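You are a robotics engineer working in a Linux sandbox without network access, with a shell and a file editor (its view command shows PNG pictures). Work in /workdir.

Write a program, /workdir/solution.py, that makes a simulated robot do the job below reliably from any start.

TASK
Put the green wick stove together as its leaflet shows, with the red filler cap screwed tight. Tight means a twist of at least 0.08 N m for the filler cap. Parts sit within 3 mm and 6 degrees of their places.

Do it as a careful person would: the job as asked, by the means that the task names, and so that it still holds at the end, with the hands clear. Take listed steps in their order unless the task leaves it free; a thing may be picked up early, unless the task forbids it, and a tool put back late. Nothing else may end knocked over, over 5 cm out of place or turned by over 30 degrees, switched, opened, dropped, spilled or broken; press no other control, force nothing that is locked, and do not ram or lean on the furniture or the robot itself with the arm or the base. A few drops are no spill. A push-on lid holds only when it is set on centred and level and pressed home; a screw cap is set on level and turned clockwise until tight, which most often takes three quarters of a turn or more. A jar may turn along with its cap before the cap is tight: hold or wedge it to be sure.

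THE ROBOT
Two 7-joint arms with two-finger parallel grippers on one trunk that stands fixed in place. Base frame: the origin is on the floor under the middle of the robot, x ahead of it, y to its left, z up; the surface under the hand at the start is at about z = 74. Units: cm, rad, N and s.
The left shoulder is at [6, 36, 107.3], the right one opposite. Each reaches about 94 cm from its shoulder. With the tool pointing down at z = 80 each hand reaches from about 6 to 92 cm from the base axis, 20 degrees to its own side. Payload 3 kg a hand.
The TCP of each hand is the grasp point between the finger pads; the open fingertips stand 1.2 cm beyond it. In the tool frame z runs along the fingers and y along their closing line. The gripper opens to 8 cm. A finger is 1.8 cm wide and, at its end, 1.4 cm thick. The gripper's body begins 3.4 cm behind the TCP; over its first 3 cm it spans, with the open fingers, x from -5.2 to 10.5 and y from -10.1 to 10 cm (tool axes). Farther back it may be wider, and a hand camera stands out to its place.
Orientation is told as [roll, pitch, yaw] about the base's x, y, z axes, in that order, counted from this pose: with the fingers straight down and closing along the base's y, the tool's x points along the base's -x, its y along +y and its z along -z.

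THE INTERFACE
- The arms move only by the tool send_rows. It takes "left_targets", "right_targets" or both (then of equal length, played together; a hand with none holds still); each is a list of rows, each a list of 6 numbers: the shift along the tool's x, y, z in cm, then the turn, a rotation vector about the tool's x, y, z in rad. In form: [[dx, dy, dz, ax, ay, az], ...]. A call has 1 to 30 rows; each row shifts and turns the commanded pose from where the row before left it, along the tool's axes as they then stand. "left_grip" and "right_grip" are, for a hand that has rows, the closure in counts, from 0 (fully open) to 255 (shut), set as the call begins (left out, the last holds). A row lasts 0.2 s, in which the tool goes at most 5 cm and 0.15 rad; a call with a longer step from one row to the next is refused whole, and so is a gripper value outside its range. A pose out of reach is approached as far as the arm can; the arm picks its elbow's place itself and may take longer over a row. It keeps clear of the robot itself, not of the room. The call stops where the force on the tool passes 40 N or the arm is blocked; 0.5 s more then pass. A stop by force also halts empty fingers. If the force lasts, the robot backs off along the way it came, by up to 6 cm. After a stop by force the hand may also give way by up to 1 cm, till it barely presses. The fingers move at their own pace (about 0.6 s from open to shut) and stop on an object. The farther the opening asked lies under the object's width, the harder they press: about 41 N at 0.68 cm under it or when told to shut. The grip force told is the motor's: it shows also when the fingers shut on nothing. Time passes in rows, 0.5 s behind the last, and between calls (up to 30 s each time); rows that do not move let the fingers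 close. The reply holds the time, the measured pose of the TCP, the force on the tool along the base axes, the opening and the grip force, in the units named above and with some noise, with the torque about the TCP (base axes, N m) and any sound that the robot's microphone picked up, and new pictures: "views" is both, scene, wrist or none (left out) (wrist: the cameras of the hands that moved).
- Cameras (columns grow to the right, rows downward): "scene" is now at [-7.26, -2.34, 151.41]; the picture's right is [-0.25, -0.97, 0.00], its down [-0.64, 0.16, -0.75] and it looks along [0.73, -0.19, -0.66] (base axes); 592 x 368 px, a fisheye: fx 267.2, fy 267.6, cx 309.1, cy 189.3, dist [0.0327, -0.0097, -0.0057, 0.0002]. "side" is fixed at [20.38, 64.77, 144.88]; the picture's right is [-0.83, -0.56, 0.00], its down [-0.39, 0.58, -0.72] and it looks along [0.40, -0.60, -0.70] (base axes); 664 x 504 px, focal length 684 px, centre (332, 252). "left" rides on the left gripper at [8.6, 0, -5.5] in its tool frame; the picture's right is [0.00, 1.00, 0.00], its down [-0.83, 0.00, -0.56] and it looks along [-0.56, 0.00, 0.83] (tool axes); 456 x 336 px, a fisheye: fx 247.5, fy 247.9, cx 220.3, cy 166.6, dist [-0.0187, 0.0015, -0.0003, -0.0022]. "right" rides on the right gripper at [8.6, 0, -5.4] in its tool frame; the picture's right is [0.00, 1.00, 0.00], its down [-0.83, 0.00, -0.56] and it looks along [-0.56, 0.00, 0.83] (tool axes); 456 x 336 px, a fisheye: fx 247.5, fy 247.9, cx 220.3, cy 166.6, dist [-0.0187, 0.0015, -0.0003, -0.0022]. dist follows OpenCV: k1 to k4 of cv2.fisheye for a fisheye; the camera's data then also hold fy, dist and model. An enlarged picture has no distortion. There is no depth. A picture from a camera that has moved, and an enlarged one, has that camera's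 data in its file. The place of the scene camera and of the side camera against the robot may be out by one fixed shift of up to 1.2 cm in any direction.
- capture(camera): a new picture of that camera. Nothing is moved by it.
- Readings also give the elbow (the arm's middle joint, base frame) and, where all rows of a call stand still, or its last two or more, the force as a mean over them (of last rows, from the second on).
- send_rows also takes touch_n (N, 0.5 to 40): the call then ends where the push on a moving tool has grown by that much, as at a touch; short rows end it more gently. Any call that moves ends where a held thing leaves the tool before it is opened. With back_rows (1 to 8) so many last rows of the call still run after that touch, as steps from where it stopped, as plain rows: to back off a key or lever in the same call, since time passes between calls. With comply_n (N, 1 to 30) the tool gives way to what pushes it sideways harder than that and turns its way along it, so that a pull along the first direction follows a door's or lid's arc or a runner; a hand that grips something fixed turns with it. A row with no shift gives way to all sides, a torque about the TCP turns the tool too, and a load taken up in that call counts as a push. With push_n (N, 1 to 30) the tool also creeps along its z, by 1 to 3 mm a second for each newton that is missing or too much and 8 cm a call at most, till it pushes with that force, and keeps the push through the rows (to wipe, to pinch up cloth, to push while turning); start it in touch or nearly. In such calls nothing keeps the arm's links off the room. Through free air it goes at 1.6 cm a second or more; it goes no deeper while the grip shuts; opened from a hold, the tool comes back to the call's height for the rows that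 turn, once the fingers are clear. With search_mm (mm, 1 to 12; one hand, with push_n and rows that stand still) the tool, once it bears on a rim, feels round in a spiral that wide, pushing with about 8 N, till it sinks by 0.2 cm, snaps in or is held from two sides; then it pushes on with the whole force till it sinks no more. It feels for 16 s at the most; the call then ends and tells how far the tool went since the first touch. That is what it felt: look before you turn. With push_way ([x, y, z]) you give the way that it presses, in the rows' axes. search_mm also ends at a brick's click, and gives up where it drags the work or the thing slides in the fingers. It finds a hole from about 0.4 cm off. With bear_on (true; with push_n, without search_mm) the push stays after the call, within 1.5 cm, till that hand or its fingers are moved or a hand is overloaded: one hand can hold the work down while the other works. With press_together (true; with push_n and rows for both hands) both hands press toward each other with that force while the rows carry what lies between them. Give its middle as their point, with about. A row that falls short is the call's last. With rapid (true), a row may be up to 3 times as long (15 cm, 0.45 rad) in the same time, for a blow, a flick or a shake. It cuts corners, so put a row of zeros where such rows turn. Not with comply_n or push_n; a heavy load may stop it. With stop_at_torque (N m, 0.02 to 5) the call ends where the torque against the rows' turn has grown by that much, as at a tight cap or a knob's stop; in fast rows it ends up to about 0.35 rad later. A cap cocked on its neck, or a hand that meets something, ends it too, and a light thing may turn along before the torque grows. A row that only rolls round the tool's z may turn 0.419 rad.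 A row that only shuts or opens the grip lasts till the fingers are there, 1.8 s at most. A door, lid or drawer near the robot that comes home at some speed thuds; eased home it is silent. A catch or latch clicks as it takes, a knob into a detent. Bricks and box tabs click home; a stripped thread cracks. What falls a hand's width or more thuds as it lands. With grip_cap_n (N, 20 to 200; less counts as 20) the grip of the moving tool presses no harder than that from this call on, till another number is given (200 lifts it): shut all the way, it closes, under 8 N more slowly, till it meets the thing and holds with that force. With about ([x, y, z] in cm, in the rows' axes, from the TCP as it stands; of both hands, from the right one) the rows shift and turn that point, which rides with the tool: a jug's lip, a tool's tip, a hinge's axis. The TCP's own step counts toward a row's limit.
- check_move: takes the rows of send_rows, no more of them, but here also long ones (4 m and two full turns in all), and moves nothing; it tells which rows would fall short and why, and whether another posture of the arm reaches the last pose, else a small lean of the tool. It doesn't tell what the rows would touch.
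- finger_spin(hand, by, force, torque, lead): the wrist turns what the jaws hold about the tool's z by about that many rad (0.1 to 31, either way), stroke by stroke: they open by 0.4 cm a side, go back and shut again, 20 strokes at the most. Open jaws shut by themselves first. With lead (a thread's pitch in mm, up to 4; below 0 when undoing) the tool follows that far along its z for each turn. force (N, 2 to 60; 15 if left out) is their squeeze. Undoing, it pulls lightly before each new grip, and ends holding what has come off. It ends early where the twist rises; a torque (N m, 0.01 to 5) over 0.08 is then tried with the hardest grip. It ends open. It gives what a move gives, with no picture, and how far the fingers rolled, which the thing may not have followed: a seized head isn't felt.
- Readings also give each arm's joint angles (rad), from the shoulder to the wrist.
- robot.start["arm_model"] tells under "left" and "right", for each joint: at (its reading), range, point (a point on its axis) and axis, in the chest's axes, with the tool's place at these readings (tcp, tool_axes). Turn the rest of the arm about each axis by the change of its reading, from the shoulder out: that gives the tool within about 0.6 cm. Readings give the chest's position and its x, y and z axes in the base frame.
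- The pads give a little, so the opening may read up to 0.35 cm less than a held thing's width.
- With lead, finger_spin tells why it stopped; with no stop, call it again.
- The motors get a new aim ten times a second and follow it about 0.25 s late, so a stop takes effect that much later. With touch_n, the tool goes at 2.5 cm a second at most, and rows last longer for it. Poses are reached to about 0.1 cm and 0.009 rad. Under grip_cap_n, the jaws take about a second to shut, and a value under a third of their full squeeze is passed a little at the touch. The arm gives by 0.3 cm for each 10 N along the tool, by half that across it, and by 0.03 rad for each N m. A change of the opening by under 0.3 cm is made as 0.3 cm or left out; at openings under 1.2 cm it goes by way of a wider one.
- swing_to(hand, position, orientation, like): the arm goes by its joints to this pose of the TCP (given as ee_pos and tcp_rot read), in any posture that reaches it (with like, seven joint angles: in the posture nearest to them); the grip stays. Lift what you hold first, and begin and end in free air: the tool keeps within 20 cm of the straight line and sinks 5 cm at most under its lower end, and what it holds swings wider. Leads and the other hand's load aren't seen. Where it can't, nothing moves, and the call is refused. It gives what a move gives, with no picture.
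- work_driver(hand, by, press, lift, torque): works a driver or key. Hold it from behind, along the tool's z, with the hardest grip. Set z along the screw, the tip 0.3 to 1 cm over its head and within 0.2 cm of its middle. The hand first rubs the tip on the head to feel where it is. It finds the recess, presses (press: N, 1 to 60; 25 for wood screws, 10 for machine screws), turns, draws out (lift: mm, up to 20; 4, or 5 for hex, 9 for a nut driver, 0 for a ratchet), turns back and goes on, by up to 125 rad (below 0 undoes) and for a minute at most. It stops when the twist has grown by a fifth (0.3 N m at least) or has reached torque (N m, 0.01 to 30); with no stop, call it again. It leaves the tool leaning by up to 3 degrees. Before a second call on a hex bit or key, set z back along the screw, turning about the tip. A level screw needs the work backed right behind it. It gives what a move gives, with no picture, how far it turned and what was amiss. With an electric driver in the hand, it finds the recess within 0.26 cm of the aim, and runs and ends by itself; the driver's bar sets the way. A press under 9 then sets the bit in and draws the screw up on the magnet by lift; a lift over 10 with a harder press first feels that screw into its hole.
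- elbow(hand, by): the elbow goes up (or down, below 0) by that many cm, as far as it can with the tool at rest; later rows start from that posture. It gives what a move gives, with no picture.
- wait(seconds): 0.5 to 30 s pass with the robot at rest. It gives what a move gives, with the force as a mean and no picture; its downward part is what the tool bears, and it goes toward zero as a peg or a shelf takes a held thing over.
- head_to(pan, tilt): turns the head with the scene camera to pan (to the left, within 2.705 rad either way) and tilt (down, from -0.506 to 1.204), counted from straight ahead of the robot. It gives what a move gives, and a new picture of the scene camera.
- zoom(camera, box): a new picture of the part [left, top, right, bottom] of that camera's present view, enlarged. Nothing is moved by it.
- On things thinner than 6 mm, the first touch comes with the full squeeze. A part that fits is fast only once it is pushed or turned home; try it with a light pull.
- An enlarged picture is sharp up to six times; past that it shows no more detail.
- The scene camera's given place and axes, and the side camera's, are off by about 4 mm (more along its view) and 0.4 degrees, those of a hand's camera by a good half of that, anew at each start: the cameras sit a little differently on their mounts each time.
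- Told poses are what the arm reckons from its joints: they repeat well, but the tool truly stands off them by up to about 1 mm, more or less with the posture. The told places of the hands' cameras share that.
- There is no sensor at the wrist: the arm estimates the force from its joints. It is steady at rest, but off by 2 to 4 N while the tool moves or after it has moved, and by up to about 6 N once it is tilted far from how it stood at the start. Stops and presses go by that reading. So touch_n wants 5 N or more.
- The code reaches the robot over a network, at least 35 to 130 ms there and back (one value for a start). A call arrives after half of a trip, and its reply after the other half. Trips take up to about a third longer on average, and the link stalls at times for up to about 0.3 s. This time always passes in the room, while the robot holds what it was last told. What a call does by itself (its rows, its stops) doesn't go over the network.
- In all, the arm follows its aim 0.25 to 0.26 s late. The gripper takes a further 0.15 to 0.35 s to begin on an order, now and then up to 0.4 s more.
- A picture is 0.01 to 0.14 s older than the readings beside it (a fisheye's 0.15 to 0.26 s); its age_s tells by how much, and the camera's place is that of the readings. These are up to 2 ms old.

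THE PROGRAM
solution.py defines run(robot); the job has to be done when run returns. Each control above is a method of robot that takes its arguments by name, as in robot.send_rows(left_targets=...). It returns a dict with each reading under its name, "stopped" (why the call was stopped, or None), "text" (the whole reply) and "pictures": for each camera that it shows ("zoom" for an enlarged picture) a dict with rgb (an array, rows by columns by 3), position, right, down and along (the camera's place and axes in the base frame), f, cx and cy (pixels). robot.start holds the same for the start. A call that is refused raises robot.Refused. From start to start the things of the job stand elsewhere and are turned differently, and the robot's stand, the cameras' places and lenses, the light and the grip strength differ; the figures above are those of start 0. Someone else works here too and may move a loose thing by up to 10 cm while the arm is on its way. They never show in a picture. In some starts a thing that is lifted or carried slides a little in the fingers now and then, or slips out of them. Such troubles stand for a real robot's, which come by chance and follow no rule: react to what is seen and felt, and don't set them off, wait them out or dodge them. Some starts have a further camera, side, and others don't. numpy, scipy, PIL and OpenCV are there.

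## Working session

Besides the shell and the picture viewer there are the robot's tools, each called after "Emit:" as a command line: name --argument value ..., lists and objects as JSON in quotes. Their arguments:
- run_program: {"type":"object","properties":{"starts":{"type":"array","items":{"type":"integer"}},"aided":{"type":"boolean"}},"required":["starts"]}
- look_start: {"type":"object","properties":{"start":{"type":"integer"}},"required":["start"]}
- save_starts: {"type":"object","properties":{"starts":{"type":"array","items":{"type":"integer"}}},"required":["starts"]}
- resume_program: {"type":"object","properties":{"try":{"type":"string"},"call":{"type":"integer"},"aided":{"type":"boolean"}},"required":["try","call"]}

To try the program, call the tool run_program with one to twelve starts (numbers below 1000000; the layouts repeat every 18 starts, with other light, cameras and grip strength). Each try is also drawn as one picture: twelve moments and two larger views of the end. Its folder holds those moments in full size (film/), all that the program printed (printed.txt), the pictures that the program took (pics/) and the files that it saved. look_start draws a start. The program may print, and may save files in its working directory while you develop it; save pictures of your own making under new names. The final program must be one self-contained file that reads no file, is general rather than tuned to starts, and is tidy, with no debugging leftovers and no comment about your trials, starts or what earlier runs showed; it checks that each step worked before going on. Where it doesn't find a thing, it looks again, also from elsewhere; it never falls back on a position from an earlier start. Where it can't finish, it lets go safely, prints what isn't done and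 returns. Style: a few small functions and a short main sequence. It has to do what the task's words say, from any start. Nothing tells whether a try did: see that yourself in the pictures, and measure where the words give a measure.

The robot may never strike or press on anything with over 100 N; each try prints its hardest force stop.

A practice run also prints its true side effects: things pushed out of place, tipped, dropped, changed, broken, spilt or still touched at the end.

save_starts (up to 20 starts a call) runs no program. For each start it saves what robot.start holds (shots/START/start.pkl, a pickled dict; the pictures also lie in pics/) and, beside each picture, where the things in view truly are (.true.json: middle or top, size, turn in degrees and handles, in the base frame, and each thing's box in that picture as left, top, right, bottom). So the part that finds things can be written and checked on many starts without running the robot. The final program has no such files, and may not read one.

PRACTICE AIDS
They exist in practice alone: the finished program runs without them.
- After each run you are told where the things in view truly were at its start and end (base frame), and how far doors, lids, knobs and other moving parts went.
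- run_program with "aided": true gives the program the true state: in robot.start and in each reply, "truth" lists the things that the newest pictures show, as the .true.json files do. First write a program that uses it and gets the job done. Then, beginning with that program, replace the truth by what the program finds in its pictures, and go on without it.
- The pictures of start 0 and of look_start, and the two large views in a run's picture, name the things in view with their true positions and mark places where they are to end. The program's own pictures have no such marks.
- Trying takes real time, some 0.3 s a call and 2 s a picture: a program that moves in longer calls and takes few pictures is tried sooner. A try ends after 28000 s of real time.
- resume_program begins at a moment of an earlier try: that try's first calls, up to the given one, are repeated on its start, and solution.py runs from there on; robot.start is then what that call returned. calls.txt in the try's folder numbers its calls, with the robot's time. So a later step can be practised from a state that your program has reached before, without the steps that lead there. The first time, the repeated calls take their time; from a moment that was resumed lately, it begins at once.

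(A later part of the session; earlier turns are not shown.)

Emit:
run_program --starts '[36,37,38,39,40,41,42,43,44]'

```text
start 36: the program ran to its end; ended at 870 s after 558 calls; force stops 0; side effects: none; picture: runs/029_start36/film.png
truly, at the start (base frame, cm): stove base middle [57.4, -4.5, 79.3], turned -91.0 degrees; burner ring middle [53.3, 12.1, 76.1], turned -91.0 degrees; inner chimney middle [53.4, -47.0, 79.1], turned 24.0 degrees; outer chimney middle [46.0, -22.3, 79.5], turned 165.0 degrees; heat shield middle [68.8, -34.1, 80.1], turned -82.0 degrees; stove leg middle [48.8, -30.3, 82.5], turned -91.0 degrees; stove leg middle [48.7, -36.1, 82.5], turned -91.0 degrees; stove leg middle [48.5, -41.9, 82.5], turned -91.0 degrees; pan support middle [62.0, 32.6, 76.1], turned 94.0 degrees; filler cap middle [48.2, 23.7, 75.7], turned 125.0 degrees; stove parts board middle [57.4, -4.5, 75.8], turned -91.0 degrees; stove leaflet middle [92.4, 6.3, 87.3], turned -102.0 degrees
truly, at the end (base frame, cm): stove base middle [57.4, -4.4, 79.3], turned -92.0 degrees; burner ring middle [57.4, -4.4, 83.3], turned -84.0 degrees; inner chimney middle [57.4, -4.4, 86.7], turned -37.0 degrees; outer chimney middle [57.5, -4.3, 87.1], turned 166.0 degrees; heat shield middle [57.5, -4.2, 87.7], turned -58.0 degrees; stove leg middle [65.4, -4.7, 87.5], turned 140.0 degrees; stove leg middle [53.6, 2.7, 87.5], turned -72.0 degrees; stove leg middle [53.1, -11.1, 87.5], turned -73.0 degrees; pan support middle [57.0, -3.6, 95.1], turned 28.0 degrees; filler cap middle [50.0, -4.1, 80.8], turned 134.0 degrees
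The stove is assembled.

start 37: the program ran to its end; ended at 1020 s after 672 calls; force stops 0; side effects: none; picture: runs/029_start37/film.png
truly, at the start (base frame, cm): stove base middle [61.6, -4.6, 79.3], turned -88.0 degrees; burner ring middle [56.7, 11.8, 76.1], turned -88.0 degrees; inner chimney middle [50.9, -24.6, 79.1], turned 32.0 degrees; outer chimney middle [80.8, -22.3, 76.9], turned 86.0 degrees; heat shield middle [65.1, -36.0, 80.1], turned 30.0 degrees; stove leg middle [54.3, -30.8, 82.5], turned -88.0 degrees; stove leg middle [54.5, -36.6, 82.5], turned -88.0 degrees; stove leg middle [54.7, -42.4, 82.5], turned -88.0 degrees; pan support middle [55.1, 32.0, 76.1], turned 17.0 degrees; filler cap middle [74.3, 19.0, 75.3], turned 93.0 degrees; stove parts board middle [61.6, -4.6, 75.8], turned -88.0 degrees; stove leaflet middle [90.7, 17.2, 87.3], turned -81.0 degrees
truly, at the end (base frame, cm): stove base middle [61.6, -4.5, 79.3], turned -89.0 degrees; burner ring middle [61.5, -4.5, 83.3], turned -83.0 degrees; inner chimney middle [61.6, -4.7, 86.7], turned -53.0 degrees; outer chimney middle [61.6, -4.5, 87.1], turned -65.0 degrees; heat shield middle [61.5, -4.5, 87.7], turned 47.0 degrees; stove leg middle [69.5, -4.4, 87.5], turned 138.0 degrees; stove leg middle [57.4, 2.3, 87.5], turned -61.0 degrees; stove leg middle [57.7, -11.5, 87.5], turned -72.0 degrees; pan support middle [61.2, -3.8, 95.1], turned 31.0 degrees; filler cap middle [54.2, -4.7, 80.8], turned 47.0 degrees
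Trouble: the second leg is not in the fingers as it should be.
The stove is assembled.

start 38: the program ran to its end; ended at 840 s after 555 calls; force stops 0; side effects: none; picture: runs/029_start38/film.png
truly, at the start (base frame, cm): stove base middle [52.6, 6.0, 79.3], turned -90.0 degrees; burner ring middle [48.2, 22.5, 76.1], turned -90.0 degrees; inner chimney middle [51.4, -35.5, 79.1], turned 45.0 degrees; outer chimney middle [50.4, -10.7, 79.5], turned -164.0 degrees; heat shield middle [55.4, -23.6, 80.1], turned 89.0 degrees; stove leg middle [44.5, -20.0, 82.5], turned -90.0 degrees; stove leg middle [44.5, -25.8, 82.5], turned -90.0 degrees; stove leg middle [44.5, -31.6, 82.5], turned -90.0 degrees; pan support middle [53.7, 39.5, 76.1], turned -90.0 degrees; filler cap middle [42.6, 37.2, 75.7], turned -180.0 degrees; stove leaflet middle [80.1, 17.4, 87.3], turned -89.0 degrees; stove parts board middle [52.6, 6.0, 75.8], turned -90.0 degrees; sieve disc middle [64.5, -48.5, 75.0], turned -90.0 degrees; pulp bag middle [78.5, -48.5, 77.2], turned -90.0 degrees
truly, at the end (base frame, cm): stove base middle [52.6, 6.0, 79.3], turned -90.0 degrees; burner ring middle [52.7, 6.1, 83.3], turned -89.0 degrees; inner chimney middle [52.6, 5.9, 86.7], turned 33.0 degrees; outer chimney middle [52.6, 6.0, 87.1], turned -11.0 degrees; heat shield middle [52.6, 6.0, 87.7], turned 107.0 degrees; stove leg middle [60.6, 5.9, 87.5], turned 22.0 degrees; stove leg middle [48.6, 12.9, 87.5], turned -66.0 degrees; stove leg middle [48.5, -0.9, 87.5], turned -89.0 degrees; pan support middle [53.6, 6.0, 95.1], turned -90.0 degrees; filler cap middle [45.2, 6.0, 80.8], turned 140.0 degrees
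The stove is assembled.

start 39: the program ran to its end; ended at 828 s after 564 calls; force stops 0; side effects: none; picture: runs/029_start39/film.png
truly, at the start (base frame, cm): stove base middle [60.8, -0.9, 79.3], turned -92.0 degrees; burner ring middle [56.9, 15.7, 76.1], turned -92.0 degrees; inner chimney middle [49.8, -17.6, 79.1], turned 23.0 degrees; outer chimney middle [57.2, -38.4, 79.5], turned -93.0 degrees; heat shield middle [69.6, -29.5, 80.1], turned 26.0 degrees; stove leg middle [51.8, -26.6, 82.5], turned -92.0 degrees; stove leg middle [51.6, -32.4, 82.5], turned -92.0 degrees; stove leg middle [51.4, -38.2, 82.5], turned -92.0 degrees; pan support middle [59.0, 36.4, 76.1], turned 165.0 degrees; filler cap middle [66.4, 14.9, 75.7], turned -38.0 degrees; stove parts board middle [60.8, -0.9, 75.8], turned -92.0 degrees; stove leaflet middle [91.2, 13.5, 87.3], turned -82.0 degrees
truly, at the end (base frame, cm): stove base middle [60.8, -0.9, 79.3], turned -92.0 degrees; burner ring middle [60.8, -0.9, 83.3], turned -79.0 degrees; inner chimney middle [60.7, -0.9, 86.7], turned 29.0 degrees; outer chimney middle [60.7, -1.0, 87.1], turned -174.0 degrees; heat shield middle [60.7, -0.9, 87.7], turned 50.0 degrees; stove leg middle [68.8, -1.2, 87.5], turned 132.0 degrees; stove leg middle [57.0, 6.2, 87.5], turned 174.0 degrees; stove leg middle [56.4, -7.7, 87.5], turned -77.0 degrees; pan support middle [60.3, -1.7, 95.1], turned 148.0 degrees; filler cap middle [53.4, -0.6, 80.8], turned 73.0 degrees
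The stove is assembled.

start 40: the program ran to its end; ended at 1073 s after 743 calls; force stops 0; side effects: none; picture: runs/029_start40/film.png
truly, at the start (base frame, cm): stove base middle [41.6, -5.0, 79.3], turned -89.0 degrees; burner ring middle [36.7, 11.4, 76.1], turned -89.0 degrees; inner chimney middle [47.8, -45.7, 79.1], turned 178.0 degrees; outer chimney middle [47.2, -25.2, 79.5], turned 166.0 degrees; heat shield middle [46.9, -35.9, 80.1], turned -89.0 degrees; stove leg middle [34.3, -31.2, 82.5], turned -89.0 degrees; stove leg middle [34.4, -37.0, 82.5], turned -89.0 degrees; stove leg middle [34.6, -42.8, 82.5], turned -89.0 degrees; pan support middle [40.3, 31.3, 76.1], turned -24.0 degrees; filler cap middle [49.6, 16.7, 75.7], turned -97.0 degrees; stove leaflet middle [78.1, 2.4, 87.3], turned -110.0 degrees; stove parts board middle [41.6, -5.0, 75.8], turned -89.0 degrees; sieve disc middle [59.5, -58.5, 75.0], turned -90.0 degrees
truly, at the end (base frame, cm): stove base middle [41.6, -5.0, 79.3], turned -89.0 degrees; burner ring middle [41.6, -5.0, 83.3], turned -110.0 degrees; inner chimney middle [41.6, -5.1, 86.7], turned -176.0 degrees; outer chimney middle [41.5, -5.0, 87.1], turned -20.0 degrees; heat shield middle [41.6, -5.1, 87.7], turned -34.0 degrees; stove leg middle [49.5, -4.8, 87.5], turned -75.0 degrees; stove leg middle [37.3, 1.9, 87.5], turned -61.0 degrees; stove leg middle [37.6, -12.0, 87.5], turned -131.0 degrees; pan support middle [41.1, -5.9, 95.1], turned 152.0 degrees; filler cap middle [34.2, -5.1, 80.8], turned -23.0 degrees
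Trouble: the left hand did not get there: stopped in row 5 (left hand): the held thing left the tool; the commanded pose is now the measured one.
Trouble: the left hand did not get there: stopped in row 11 (left hand): the held thing left the tool; the commanded pose is now the measured one.
Trouble: the pan support is not in the fingers as it should be.
The stove is assembled.

start 41: the program ran to its end; ended at 909 s after 614 calls; force stops 0; side effects: none; picture: runs/029_start41/film.png
truly, at the start (base frame, cm): stove base middle [77.6, 1.3, 79.3], turned -92.0 degrees; burner ring middle [73.6, 17.9, 76.1], turned -92.0 degrees; inner chimney middle [71.0, -16.2, 79.1], turned -148.0 degrees; outer chimney middle [82.3, -17.3, 79.5], turned -133.0 degrees; heat shield middle [85.1, -31.3, 80.1], turned 134.0 degrees; stove leg middle [68.9, -24.4, 82.5], turned -92.0 degrees; stove leg middle [68.7, -30.2, 82.5], turned -92.0 degrees; stove leg middle [68.5, -36.0, 82.5], turned -92.0 degrees; pan support middle [75.2, 40.1, 76.1], turned -65.0 degrees; filler cap middle [91.2, 17.9, 75.4], turned -31.0 degrees; stove parts board middle [77.6, 1.3, 75.8], turned -92.0 degrees
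truly, at the end (base frame, cm): stove base middle [77.6, 1.3, 79.3], turned -92.0 degrees; burner ring middle [77.6, 1.3, 83.3], turned -51.0 degrees; inner chimney middle [77.5, 1.3, 86.7], turned -73.0 degrees; outer chimney middle [77.6, 1.4, 87.1], turned -71.0 degrees; heat shield middle [77.7, 1.3, 87.7], turned 119.0 degrees; stove leg middle [85.6, 1.1, 87.5], turned 43.0 degrees; stove leg middle [73.8, 8.4, 87.5], turned 28.0 degrees; stove leg middle [73.3, -5.4, 87.5], turned -76.0 degrees; pan support middle [78.5, 1.3, 95.1], turned -92.0 degrees; filler cap middle [70.2, 1.6, 80.8], turned -1.0 degrees
Trouble: the heat shield is no longer where it was.
The stove is assembled.

start 42: the program ran to its end; ended at 968 s after 623 calls; force stops 0; side effects: none; picture: runs/029_start42/film.png
truly, at the start (base frame, cm): stove base middle [62.6, -1.3, 79.3], turned -91.0 degrees; burner ring middle [52.4, 18.0, 76.1], turned 82.0 degrees; inner chimney middle [65.6, -19.7, 79.1], turned 78.0 degrees; outer chimney middle [81.2, -19.4, 76.9], turned -80.0 degrees; heat shield middle [73.1, -34.1, 80.1], turned -57.0 degrees; stove leg middle [54.4, -27.2, 82.5], turned -91.0 degrees; stove leg middle [54.3, -33.0, 82.5], turned -91.0 degrees; stove leg middle [54.3, -38.8, 82.5], turned -91.0 degrees; pan support middle [58.3, 38.2, 76.1], turned 50.0 degrees; filler cap middle [74.1, 15.5, 75.7], turned 67.0 degrees; stove parts board middle [62.6, -1.3, 75.8], turned -91.0 degrees
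truly, at the end (base frame, cm): stove base middle [62.6, -1.3, 79.3], turned -90.0 degrees; burner ring middle [62.5, -1.3, 83.3], turned 66.0 degrees; inner chimney middle [62.5, -1.3, 86.7], turned 174.0 degrees; outer chimney middle [62.5, -1.3, 87.1], turned -171.0 degrees; heat shield middle [62.6, -1.2, 87.7], turned -32.0 degrees; stove leg middle [70.5, -1.3, 87.5], turned 23.0 degrees; stove leg middle [58.6, 5.7, 87.5], turned 179.0 degrees; stove leg middle [58.5, -8.2, 87.5], turned -75.0 degrees; pan support middle [62.2, -0.5, 95.1], turned 30.0 degrees; filler cap middle [55.2, -1.2, 80.8], turned 133.0 degrees
The stove is assembled.

start 43: the program ran to its end; ended at 929 s after 631 calls; force stops 0; side effects: none; picture: runs/029_start43/film.png
truly, at the start (base frame, cm): stove base middle [46.5, -9.2, 79.3], turned -91.0 degrees; burner ring middle [42.3, 7.4, 76.1], turned -91.0 degrees; inner chimney middle [30.3, -54.9, 76.0], turned 132.0 degrees; outer chimney middle [53.5, -30.0, 79.5], turned 81.0 degrees; heat shield middle [46.2, -41.0, 80.1], turned -17.0 degrees; stove leg middle [38.0, -35.0, 82.5], turned -91.0 degrees; stove leg middle [37.9, -40.8, 82.5], turned -91.0 degrees; stove leg middle [37.7, -46.6, 82.5], turned -91.0 degrees; pan support middle [42.0, 23.9, 76.1], turned -80.0 degrees; filler cap middle [52.3, 5.9, 75.7], turned 31.0 degrees; stove parts board middle [46.5, -9.2, 75.8], turned -91.0 degrees; sieve disc middle [59.5, -63.5, 75.0], turned -90.0 degrees; stove leaflet middle [74.2, 10.6, 87.3], turned -87.0 degrees
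truly, at the end (base frame, cm): stove base middle [46.4, -9.0, 79.3], turned -93.0 degrees; burner ring middle [46.4, -9.0, 83.3], turned -110.0 degrees; inner chimney middle [46.3, -9.0, 86.7], turned 31.0 degrees; outer chimney middle [46.4, -9.1, 87.1], turned -105.0 degrees; heat shield middle [46.3, -9.0, 87.7], turned 43.0 degrees; stove leg middle [54.3, -9.3, 87.5], turned 135.0 degrees; stove leg middle [42.5, -1.9, 87.5], turned -70.0 degrees; stove leg middle [41.9, -15.7, 87.5], turned -67.0 degrees; pan support middle [47.2, -9.0, 95.1], turned -92.0 degrees; filler cap middle [39.0, -8.7, 80.8], turned 129.0 degrees
Trouble: the right hand did not get there: stopped in row 4 (right hand): the held thing left the tool; the commanded pose is now the measured one.
Trouble: the right hand did not get there: stopped in row 6 (right hand): the held thing left the tool; the commanded pose is now the measured one.
The stove is assembled.

start 44: the program ran to its end; ended at 928 s after 655 calls; force stops 0; side effects: none; picture: runs/029_start44/film.png
truly, at the start (base frame, cm): stove base middle [51.4, -1.0, 79.3], turned -89.0 degrees; burner ring middle [46.7, 15.5, 76.1], turned -89.0 degrees; inner chimney middle [34.2, -32.3, 75.9], turned -95.0 degrees; outer chimney middle [65.9, -20.5, 79.1], turned 159.0 degrees; heat shield middle [53.1, -35.9, 80.1], turned -79.0 degrees; stove leg middle [43.7, -27.1, 82.5], turned -89.0 degrees; stove leg middle [43.7, -32.9, 82.5], turned -89.0 degrees; stove leg middle [43.8, -38.7, 82.5], turned -89.0 degrees; pan support middle [54.1, 35.4, 76.1], turned -100.0 degrees; filler cap middle [62.7, 15.3, 75.7], turned 14.0 degrees; stove parts board middle [51.4, -1.0, 75.8], turned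 -89.0 degrees; sieve disc middle [64.5, -53.5, 75.0], turned -90.0 degrees
truly, at the end (base frame, cm): stove base middle [51.4, -0.9, 79.3], turned -90.0 degrees; burner ring middle [51.4, -0.9, 83.3], turned -75.0 degrees; inner chimney middle [51.3, -0.9, 86.7], turned 9.0 degrees; outer chimney middle [51.3, -1.1, 87.1], turned -111.0 degrees; heat shield middle [51.3, -1.0, 87.7], turned -69.0 degrees; stove leg middle [59.3, -0.9, 87.5], turned 149.0 degrees; stove leg middle [47.3, 6.0, 87.5], turned -68.0 degrees; stove leg middle [47.4, -7.9, 87.5], turned -64.0 degrees; pan support middle [52.4, -1.0, 95.1], turned -90.0 degrees; filler cap middle [44.0, -1.0, 80.8], turned 112.0 degrees
The stove is assembled.
```

```bash
cd /workdir && cat src/[a-f]_*.py | cmp - solution.py && echo "solution.py is the final build" && md5sum solution.py && ls runs | tail -12 && ls runs/029_start40 && ls runs/029_start40/film && ls runs/029_start40/pics | tail -5 && cat t22.py
```

```text
solution.py is the final build
06285880cc8ff693e41c03260d2fdf14  solution.py
028_start22
028_start23
028_start28
029_start36
029_start37
029_start38
029_start39
029_start40
029_start41
029_start42
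029_start43
029_start44
calls.txt
film
film.png
pics
printed.txt
solution.py
00_0s.png
01_29s.png
02_71s.png
03_103s.png
04_193s.png
05_267s.png
06_370s.png
07_510s.png
08_697s.png
09_815s.png
10_960s.png
11_1073s.png
781_zoom.png
786_zoom.json
786_zoom.png
791_zoom.json
791_zoom.png
# true offsets from their places of the mounted parts at the end of runs (mm)
import glob,pickle,sys,numpy as np
np.set_printoptions(precision=1,suppress=True,linewidth=200)
for run in sorted(r for p in sys.argv[1:] for r in glob.glob(f'runs/{p}*_start*')):
    try: L=open(run+'/log.txt').read()
    except: continue
    T={}; legs={}
    for f in sorted(glob.glob(run+'/o/*.pkl')):
        for v in pickle.load(open(f,'rb'))['views']:
            for t in v['truth'] or []:
                T[t['name']]=t
                if t['name']=='stove leg' and t['centre'][2]>87 and 'stove base' in T:
                    d=np.subtract(t['centre'],T['stove base']['centre']); a=np.degrees(np.arctan2(d[1],d[0]))-T['stove base']['yaw']-90
                    legs[round(a/120)%3]=t
    b=T['stove base']; out=[]; y=np.radians(b['yaw']+90); Rm=np.array([[np.cos(y),np.sin(y)],[-np.sin(y),np.cos(y)]])
    for n in ('filler cap','burner ring','inner chimney','outer chimney','heat shield','pan support'):
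        s=T.get(n)
        if not s or s['centre'][2]<80.5: out.append(n[:3]+'   -'); continue
        off=np.array(s['centre'][:2])-b['centre'][:2]
        if n=='pan support': a=np.radians(s['yaw']+90); off-=.9*np.array([np.cos(a),np.sin(a)])
        off=Rm@off+((7.4,0) if n=='filler cap' else 0)
        out.append(f'{n[:3]} {10*np.hypot(*off):.1f}'+(f' {10*off}' if n[0] in 'hp' else ''))
    out.append('legs '+' '.join(f"{10*np.hypot(*(Rm@np.subtract(t['centre'],b['centre'])[:2]-8*np.array([np.cos(k*2.0944),np.sin(k*2.0944)]))):.1f}" for k,t in sorted(legs.items())))
    print(run[5:],' | '.join(out))
```

View /workdir/runs/029_start40/film.png

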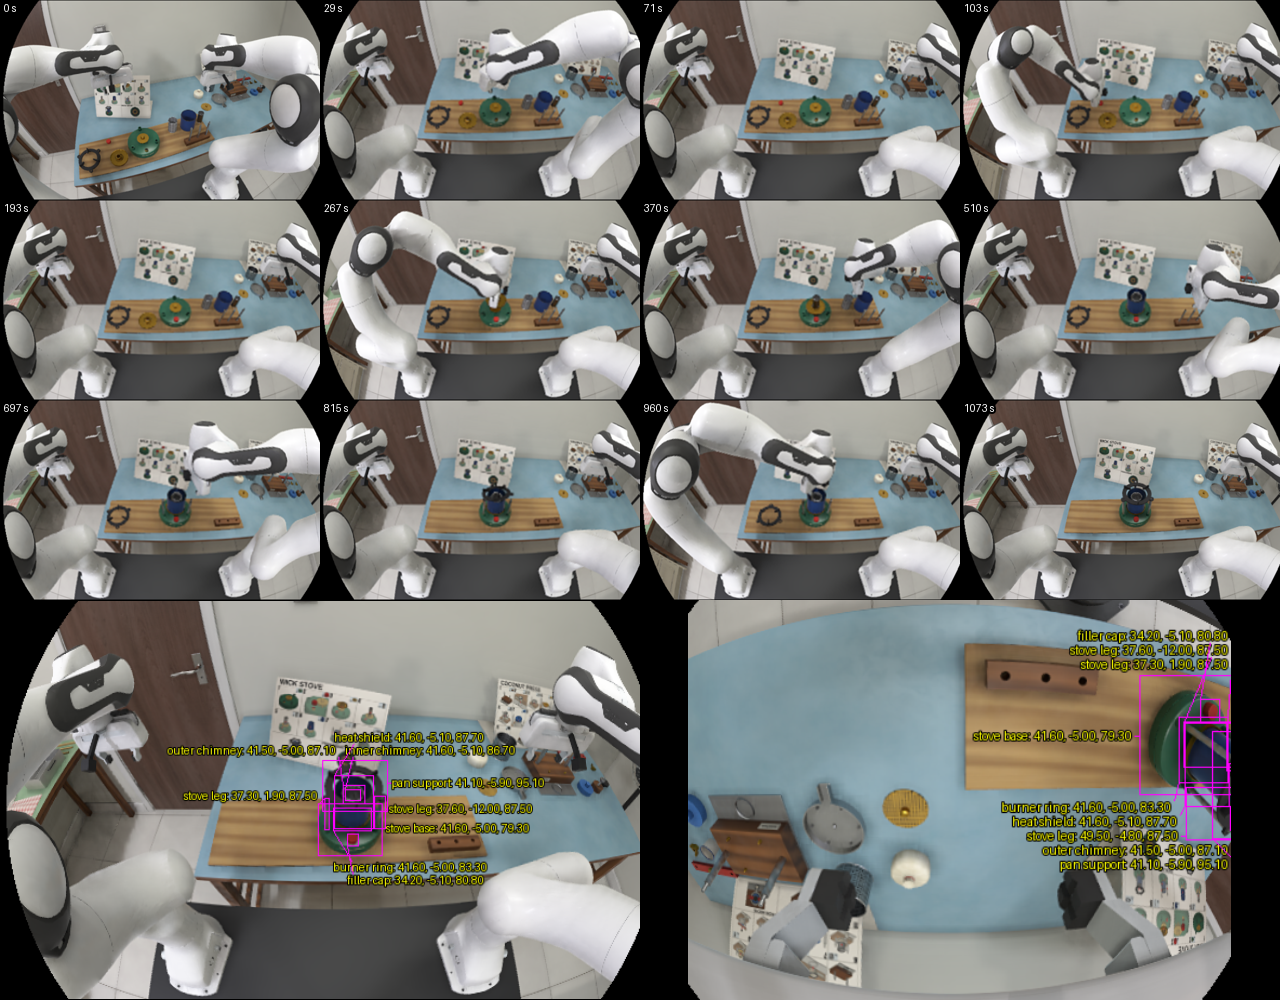

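```bash
cd /workdir && cat runs/029_start40/printed.txt; head -3 runs/029_start40/calls.txt | cut -c1-260; awk '{print}' runs/029_start40/calls.txt | sed -n '520,743p' | grep -v " zoom\| wait" | cut -c1-190 | head -150
```

```text
Trouble: the left hand did not get there: stopped in row 5 (left hand): the held thing left the tool; the commanded pose is now the measured one.
Trouble: the left hand did not get there: stopped in row 11 (left hand): the held thing left the tool; the commanded pose is now the measured one.
Trouble: the pan support is not in the fingers as it should be.
The stove is assembled.
1 3.2 s send_rows
2 3.9 s send_rows
3 5.5 s swing_to
520 754.7 s send_rows
523 757.7 s send_rows
524 759.3 s send_rows
527 763.5 s send_rows
528 766.5 s send_rows
529 768.2 s send_rows
530 768.9 s send_rows
531 773.3 s send_rows
532 774.1 s send_rows
533 775.0 s swing_to
534 778.5 s send_rows
535 780.0 s send_rows
538 782.1 s send_rows
539 788.5 s send_rows
540 789.5 s send_rows
543 791.7 s send_rows
544 794.4 s send_rows
545 795.1 s send_rows
548 797.8 s send_rows
549 800.6 s send_rows
550 801.3 s send_rows
553 806.0 s send_rows
556 814.7 s send_rows
557 815.5 s send_rows
558 817.4 s swing_to
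559 821.5 s send_rows
560 822.3 s send_rows
563 824.4 s send_rows
564 829.9 s send_rows
565 830.6 s send_rows
568 833.4 s send_rows
569 836.5 s send_rows
570 837.3 s send_rows
573 840.1 s send_rows
574 841.5 s send_rows
575 842.2 s send_rows
578 845.9 s send_rows
579 846.6 s send_rows
582 850.8 s check_move
583 853.7 s send_rows
584 854.5 s send_rows
585 855.6 s send_rows
588 857.7 s send_rows
589 862.0 s send_rows
592 864.9 s send_rows
593 866.5 s send_rows
596 869.4 s send_rows
597 874.1 s send_rows
598 874.9 s send_rows
601 878.0 s send_rows
602 878.7 s send_rows
603 880.5 s send_rows
604 881.6 s send_rows
605 882.5 s send_rows
606 883.7 s send_rows
607 884.6 s send_rows
608 885.4 s send_rows
609 886.5 s send_rows
610 888.4 s send_rows
613 892.3 s send_rows
614 895.1 s send_rows
615 897.1 s send_rows
616 901.7 s send_rows
617 902.9 s send_rows
618 904.2 s send_rows
619 905.4 s send_rows
620 907.3 s send_rows
621 908.0 s send_rows
622 909.5 s send_rows
623 911.7 s send_rows
626 916.1 s send_rows
627 916.8 s send_rows
632 921.8 s send_rows
633 922.5 s send_rows
636 927.2 s send_rows
637 928.0 s send_rows
642 934.6 s send_rows
643 935.4 s send_rows
644 936.3 s swing_to
645 939.0 s send_rows
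646 939.7 s send_rows
649 944.8 s send_rows
650 945.5 s send_rows
655 952.6 s send_rows
656 953.4 s send_rows
657 954.4 s swing_to
658 959.5 s send_rows
659 960.3 s send_rows
662 965.0 s send_rows
665 967.7 s send_rows
666 973.7 s send_rows
667 974.5 s send_rows
670 977.2 s send_rows
671 979.1 s send_rows
672 980.1 s send_rows
675 984.8 s send_rows
676 985.5 s send_rows
679 987.7 s check_move
680 990.5 s send_rows
681 991.2 s send_rows
682 992.3 s send_rows
685 994.3 s send_rows
686 997.0 s send_rows
689 999.9 s send_rows
690 1001.5 s send_rows
693 1005.4 s send_rows
694 1007.9 s send_rows
695 1008.7 s send_rows
698 1011.8 s send_rows
699 1012.5 s send_rows
700 1014.3 s send_rows
701 1015.4 s send_rows
702 1017.0 s send_rows
703 1018.0 s send_rows
704 1019.1 s send_rows
705 1020.3 s send_rows
706 1021.4 s send_rows
707 1023.0 s send_rows
710 1026.3 s send_rows
711 1027.7 s send_rows
712 1028.6 s send_rows
713 1030.0 s send_rows
714 1031.1 s send_rows
715 1034.9 s send_rows
716 1035.7 s send_rows
717 1036.5 s swing_to
718 1039.3 s send_rows
719 1040.1 s send_rows
722 1042.1 s send_rows
723 1048.4 s send_rows
724 1049.2 s send_rows
727 1051.2 s send_rows
728 1053.9 s send_rows
729 1054.6 s send_rows
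732 1057.3 s send_rows
733 1058.6 s send_rows
734 1059.4 s send_rows
737 1064.0 s send_rows
738 1064.8 s send_rows
741 1071.5 s send_rows
742 1072.2 s send_rows
743 1073.0 s swing_to
```

```bash
cd /workdir && ls runs/029_start40/pics/*.png | xargs -n1 basename | tr '\n' ' '; python - <<'E'
import cv2,numpy as np
ims=[cv2.imread(f'runs/029_start40/film/{n}.png') for n in ('08_697s','09_815s','10_960s','11_1073s')]
print([i.shape for i in ims])
h,w=ims[0].shape[:2]
c=[cv2.resize(i[int(.3*h):int(.75*h),int(.25*w):int(.7*w)],None,fx=2.2,fy=2.2,interpolation=cv2.INTER_CUBIC) for i in ims]
cv2.imwrite('/tmp/a.png',np.vstack([np.hstack(c[:2]),np.hstack(c[2:])]))
E
```

```text
000_left.png 000_right.png 000_scene.png 000_side.png 008_scene.png 009_zoom.png 010_scene.png 011_zoom.png 016_zoom.png 021_zoom.png 026_zoom.png 036_zoom.png 040_zoom.png 045_zoom.png 052_scene.png 053_zoom.png 054_scene.png 055_zoom.png 056_zoom.png 057_zoom.png 058_zoom.png 059_scene.png 060_zoom.png 065_zoom.png 070_zoom.png 077_zoom.png 082_zoom.png 086_zoom.png 092_zoom.png 094_zoom.png 100_zoom.png 116_zoom.png 121_zoom.png 123_zoom.png 131_zoom.png 135_zoom.png 142_zoom.png 146_zoom.png 156_zoom.png 159_zoom.png 166_zoom.png 170_zoom.png 174_zoom.png 180_zoom.png 182_zoom.png 187_zoom.png 198_zoom.png 203_zoom.png 205_zoom.png 209_zoom.png 213_zoom.png 220_zoom.png 224_zoom.png 228_zoom.png 234_zoom.png 236_zoom.png 241_zoom.png 249_zoom.png 253_zoom.png 255_zoom.png 259_zoom.png 264_zoom.png 270_zoom.png 274_zoom.png 279_zoom.png 284_zoom.png 286_zoom.png 293_zoom.png 295_zoom.png 300_zoom.png 307_zoom.png 312_zoom.png 314_zoom.png 318_zoom.png 321_zoom.png 327_zoom.png 331_zoom.png 336_zoom.png 341_zoom.png 343_zoom.png 349_zoom.png 352_zoom.png 357_zoom.png 364_zoom.png 368_zoom.png 370_zoom.png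 374_zoom.png 379_zoom.png 385_zoom.png 389_zoom.png 393_zoom.png 398_zoom.png 401_zoom.png 406_zoom.png 416_zoom.png 420_zoom.png 422_zoom.png 429_zoom.png 433_zoom.png 439_zoom.png 444_zoom.png 448_zoom.png 453_zoom.png 455_zoom.png 460_zoom.png 471_zoom.png 475_zoom.png 477_zoom.png 484_zoom.png 488_zoom.png 495_zoom.png 499_zoom.png 503_zoom.png 508_zoom.png 510_zoom.png 515_zoom.png 523_zoom.png 527_zoom.png 529_zoom.png 536_zoom.png 541_zoom.png 546_zoom.png 552_zoom.png 556_zoom.png 562_zoom.png 566_zoom.png 570_zoom.png 582_zoom.png 587_zoom.png 592_zoom.png 597_zoom.png 600_zoom.png 608_zoom.png 613_zoom.png 618_zoom.png 623_zoom.png 627_zoom.png 633_zoom.png 638_zoom.png 642_zoom.png 647_zoom.png 659_zoom.png 673_zoom.png 677_zoom.png 679_zoom.png 683_zoom.png 687_zoom.png 689_zoom.png 696_zoom.png 700_zoom.png 702_zoom.png 710_zoom.png 713_zoom.png 718_zoom.png 723_zoom.png 727_zoom.png 733_zoom.png 737_zoom.png 741_zoom.png 746_zoom.png 759_zoom.png 771_zoom.png 776_zoom.png 781_zoom.png 786_zoom.png 791_zoom.png [(400, 640, 3), (400, 640, 3), (400, 640, 3), (400, 640, 3)]
```

View /tmp/a.png

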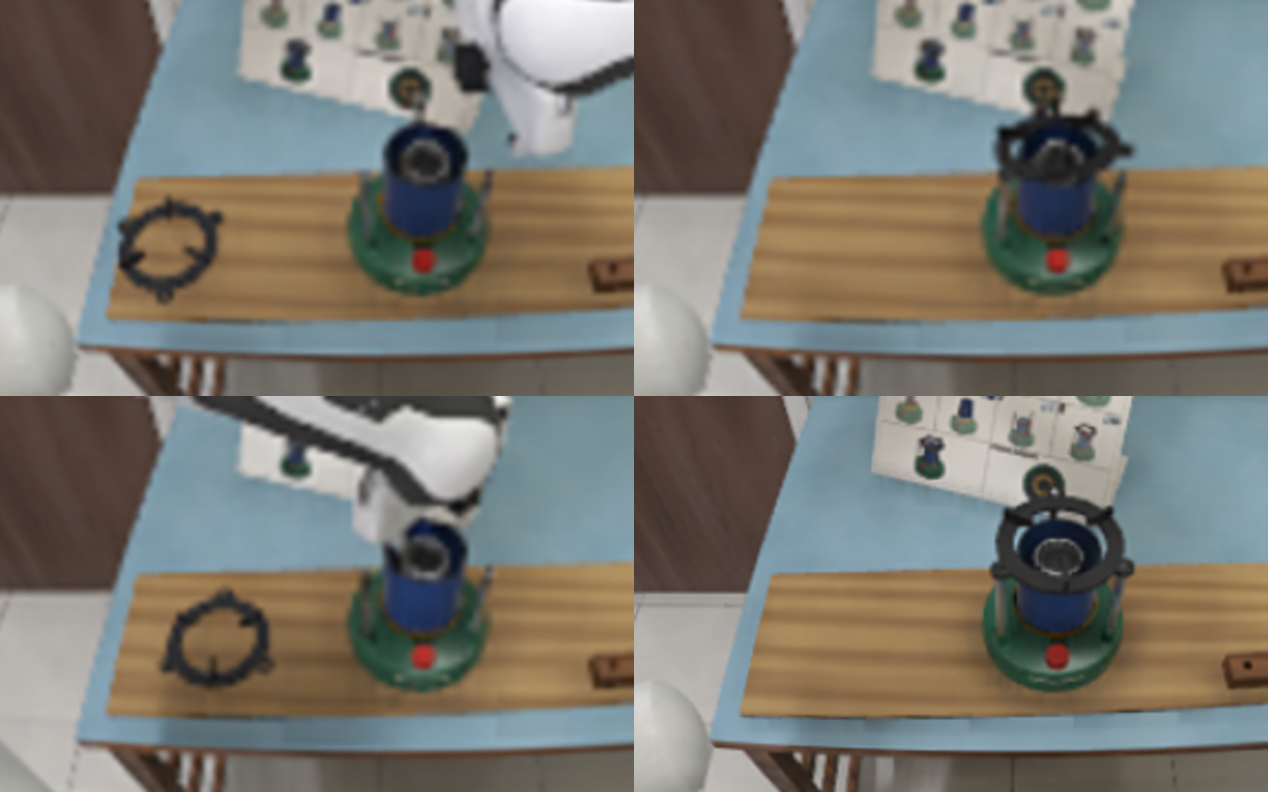

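```bash
cd /workdir && cat > endcheck.py <<'E'
# offsets (mm) from their places, from the reported true end middles (rounded to 1 mm)
import sys, numpy as np
Z=dict(ring=83.3,inner=86.7,outer=87.1,shield=87.7,leg=87.5,support=95.1,cap=80.8)
for line in sys.stdin:
    if not line.strip(): continue
    s,*v=line.replace(',',' ').replace('|',' ').split(); v=np.array(v,float)
    base,yaw=v[:2],v[2]; p=v[3:30].reshape(9,3); syaw=v[30]
    d=lambda a,r:r*np.array([np.cos(np.radians(a)),np.sin(np.radians(a))])
    names=['ring','inner','outer','shield','leg','leg','leg','support','cap']; out=[]
    for n,q in zip(names,p):
        if n=='leg': off=min(np.linalg.norm(q[:2]-base-d(yaw+90+k*120,8)) for k in range(3))
        elif n=='cap': off=np.linalg.norm(q[:2]-base-d(yaw-90,7.4))
        elif n=='support': off=np.linalg.norm(q[:2]-base-d(syaw+90,.93))
        else: off=np.linalg.norm(q[:2]-base)
        out.append(10*np.hypot(off,q[2]-Z[n]))
    print(s,' '.join(f'{n} {o:.1f}' for n,o in zip(names,out)),'| support turn',round((syaw-yaw+60)%120-60),'| max',round(max(out),1))
E
python endcheck.py <<'E'
36 57.4,-4.4,-92 | 57.4,-4.4,83.3 57.4,-4.4,86.7 57.5,-4.3,87.1 57.5,-4.2,87.7 65.4,-4.7,87.5 53.6,2.7,87.5 53.1,-11.1,87.5 57.0,-3.6,95.1 50.0,-4.1,80.8 | 28
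37 61.6,-4.5,-89 | 61.5,-4.5,83.3 61.6,-4.7,86.7 61.6,-4.5,87.1 61.5,-4.5,87.7 69.5,-4.4,87.5 57.4,2.3,87.5 57.7,-11.5,87.5 61.2,-3.8,95.1 54.2,-4.7,80.8 | 31
38 52.6,6.0,-90 | 52.7,6.1,83.3 52.6,5.9,86.7 52.6,6.0,87.1 52.6,6.0,87.7 60.6,5.9,87.5 48.6,12.9,87.5 48.5,-0.9,87.5 53.6,6.0,95.1 45.2,6.0,80.8 | -90
39 60.8,-0.9,-92 | 60.8,-0.9,83.3 60.7,-0.9,86.7 60.7,-1.0,87.1 60.7,-0.9,87.7 68.8,-1.2,87.5 57.0,6.2,87.5 56.4,-7.7,87.5 60.3,-1.7,95.1 53.4,-0.6,80.8 | 148
40 41.6,-5.0,-89 | 41.6,-5.0,83.3 41.6,-5.1,86.7 41.5,-5.0,87.1 41.6,-5.1,87.7 49.5,-4.8,87.5 37.3,1.9,87.5 37.6,-12.0,87.5 41.1,-5.9,95.1 34.2,-5.1,80.8 | 152
41 77.6,1.3,-92 | 77.6,1.3,83.3 77.5,1.3,86.7 77.6,1.4,87.1 77.7,1.3,87.7 85.6,1.1,87.5 73.8,8.4,87.5 73.3,-5.4,87.5 78.5,1.3,95.1 70.2,1.6,80.8 | -92
42 62.6,-1.3,-90 | 62.5,-1.3,83.3 62.5,-1.3,86.7 62.5,-1.3,87.1 62.6,-1.2,87.7 70.5,-1.3,87.5 58.6,5.7,87.5 58.5,-8.2,87.5 62.2,-0.5,95.1 55.2,-1.2,80.8 | 30
43 46.4,-9.0,-93 | 46.4,-9.0,83.3 46.3,-9.0,86.7 46.4,-9.1,87.1 46.3,-9.0,87.7 54.3,-9.3,87.5 42.5,-1.9,87.5 41.9,-15.7,87.5 47.2,-9.0,95.1 39.0,-8.7,80.8 | -92
44 51.4,-0.9,-90 | 51.4,-0.9,83.3 51.3,-0.9,86.7 51.3,-1.1,87.1 51.3,-1.0,87.7 59.3,-0.9,87.5 47.3,6.0,87.5 47.4,-7.9,87.5 52.4,-1.0,95.1 44.0,-1.0,80.8 | -90
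E
```

```text
36 ring 0.0 inner 0.0 outer 1.4 shield 2.2 leg 0.2 leg 0.6 leg 1.0 support 0.4 cap 0.4 | support turn 0 | max 2.2
37 ring 1.0 inner 2.0 outer 0.0 shield 1.0 leg 1.1 leg 1.0 leg 0.2 support 1.3 cap 0.7 | support turn 0 | max 2.0
38 ring 1.4 inner 1.0 outer 0.0 shield 0.0 leg 1.0 leg 0.3 leg 1.0 support 0.7 cap 0.0 | support turn 0 | max 1.4
39 ring 0.0 inner 1.0 outer 1.4 shield 1.0 leg 0.2 leg 0.6 leg 1.6 support 0.1 cap 0.4 | support turn 0 | max 1.6
40 ring 0.0 inner 1.0 outer 1.0 shield 1.0 leg 1.2 leg 1.8 leg 1.2 support 1.0 cap 0.3 | support turn 1 | max 1.8
41 ring 0.0 inner 1.0 outer 1.0 shield 1.0 leg 0.8 leg 0.6 leg 1.0 support 0.4 cap 0.4 | support turn 0 | max 1.0
42 ring 1.0 inner 1.0 outer 1.0 shield 1.0 leg 1.0 leg 0.7 leg 1.0 support 0.7 cap 1.0 | support turn 0 | max 1.0
43 ring 0.0 inner 1.0 outer 1.0 shield 1.0 leg 1.5 leg 2.7 leg 1.4 support 1.3 cap 0.9 | support turn 1 | max 2.7
44 ring 0.0 inner 1.0 outer 2.2 shield 1.4 leg 1.0 leg 1.0 leg 0.7 support 1.2 cap 1.0 | support turn 0 | max 2.2
```

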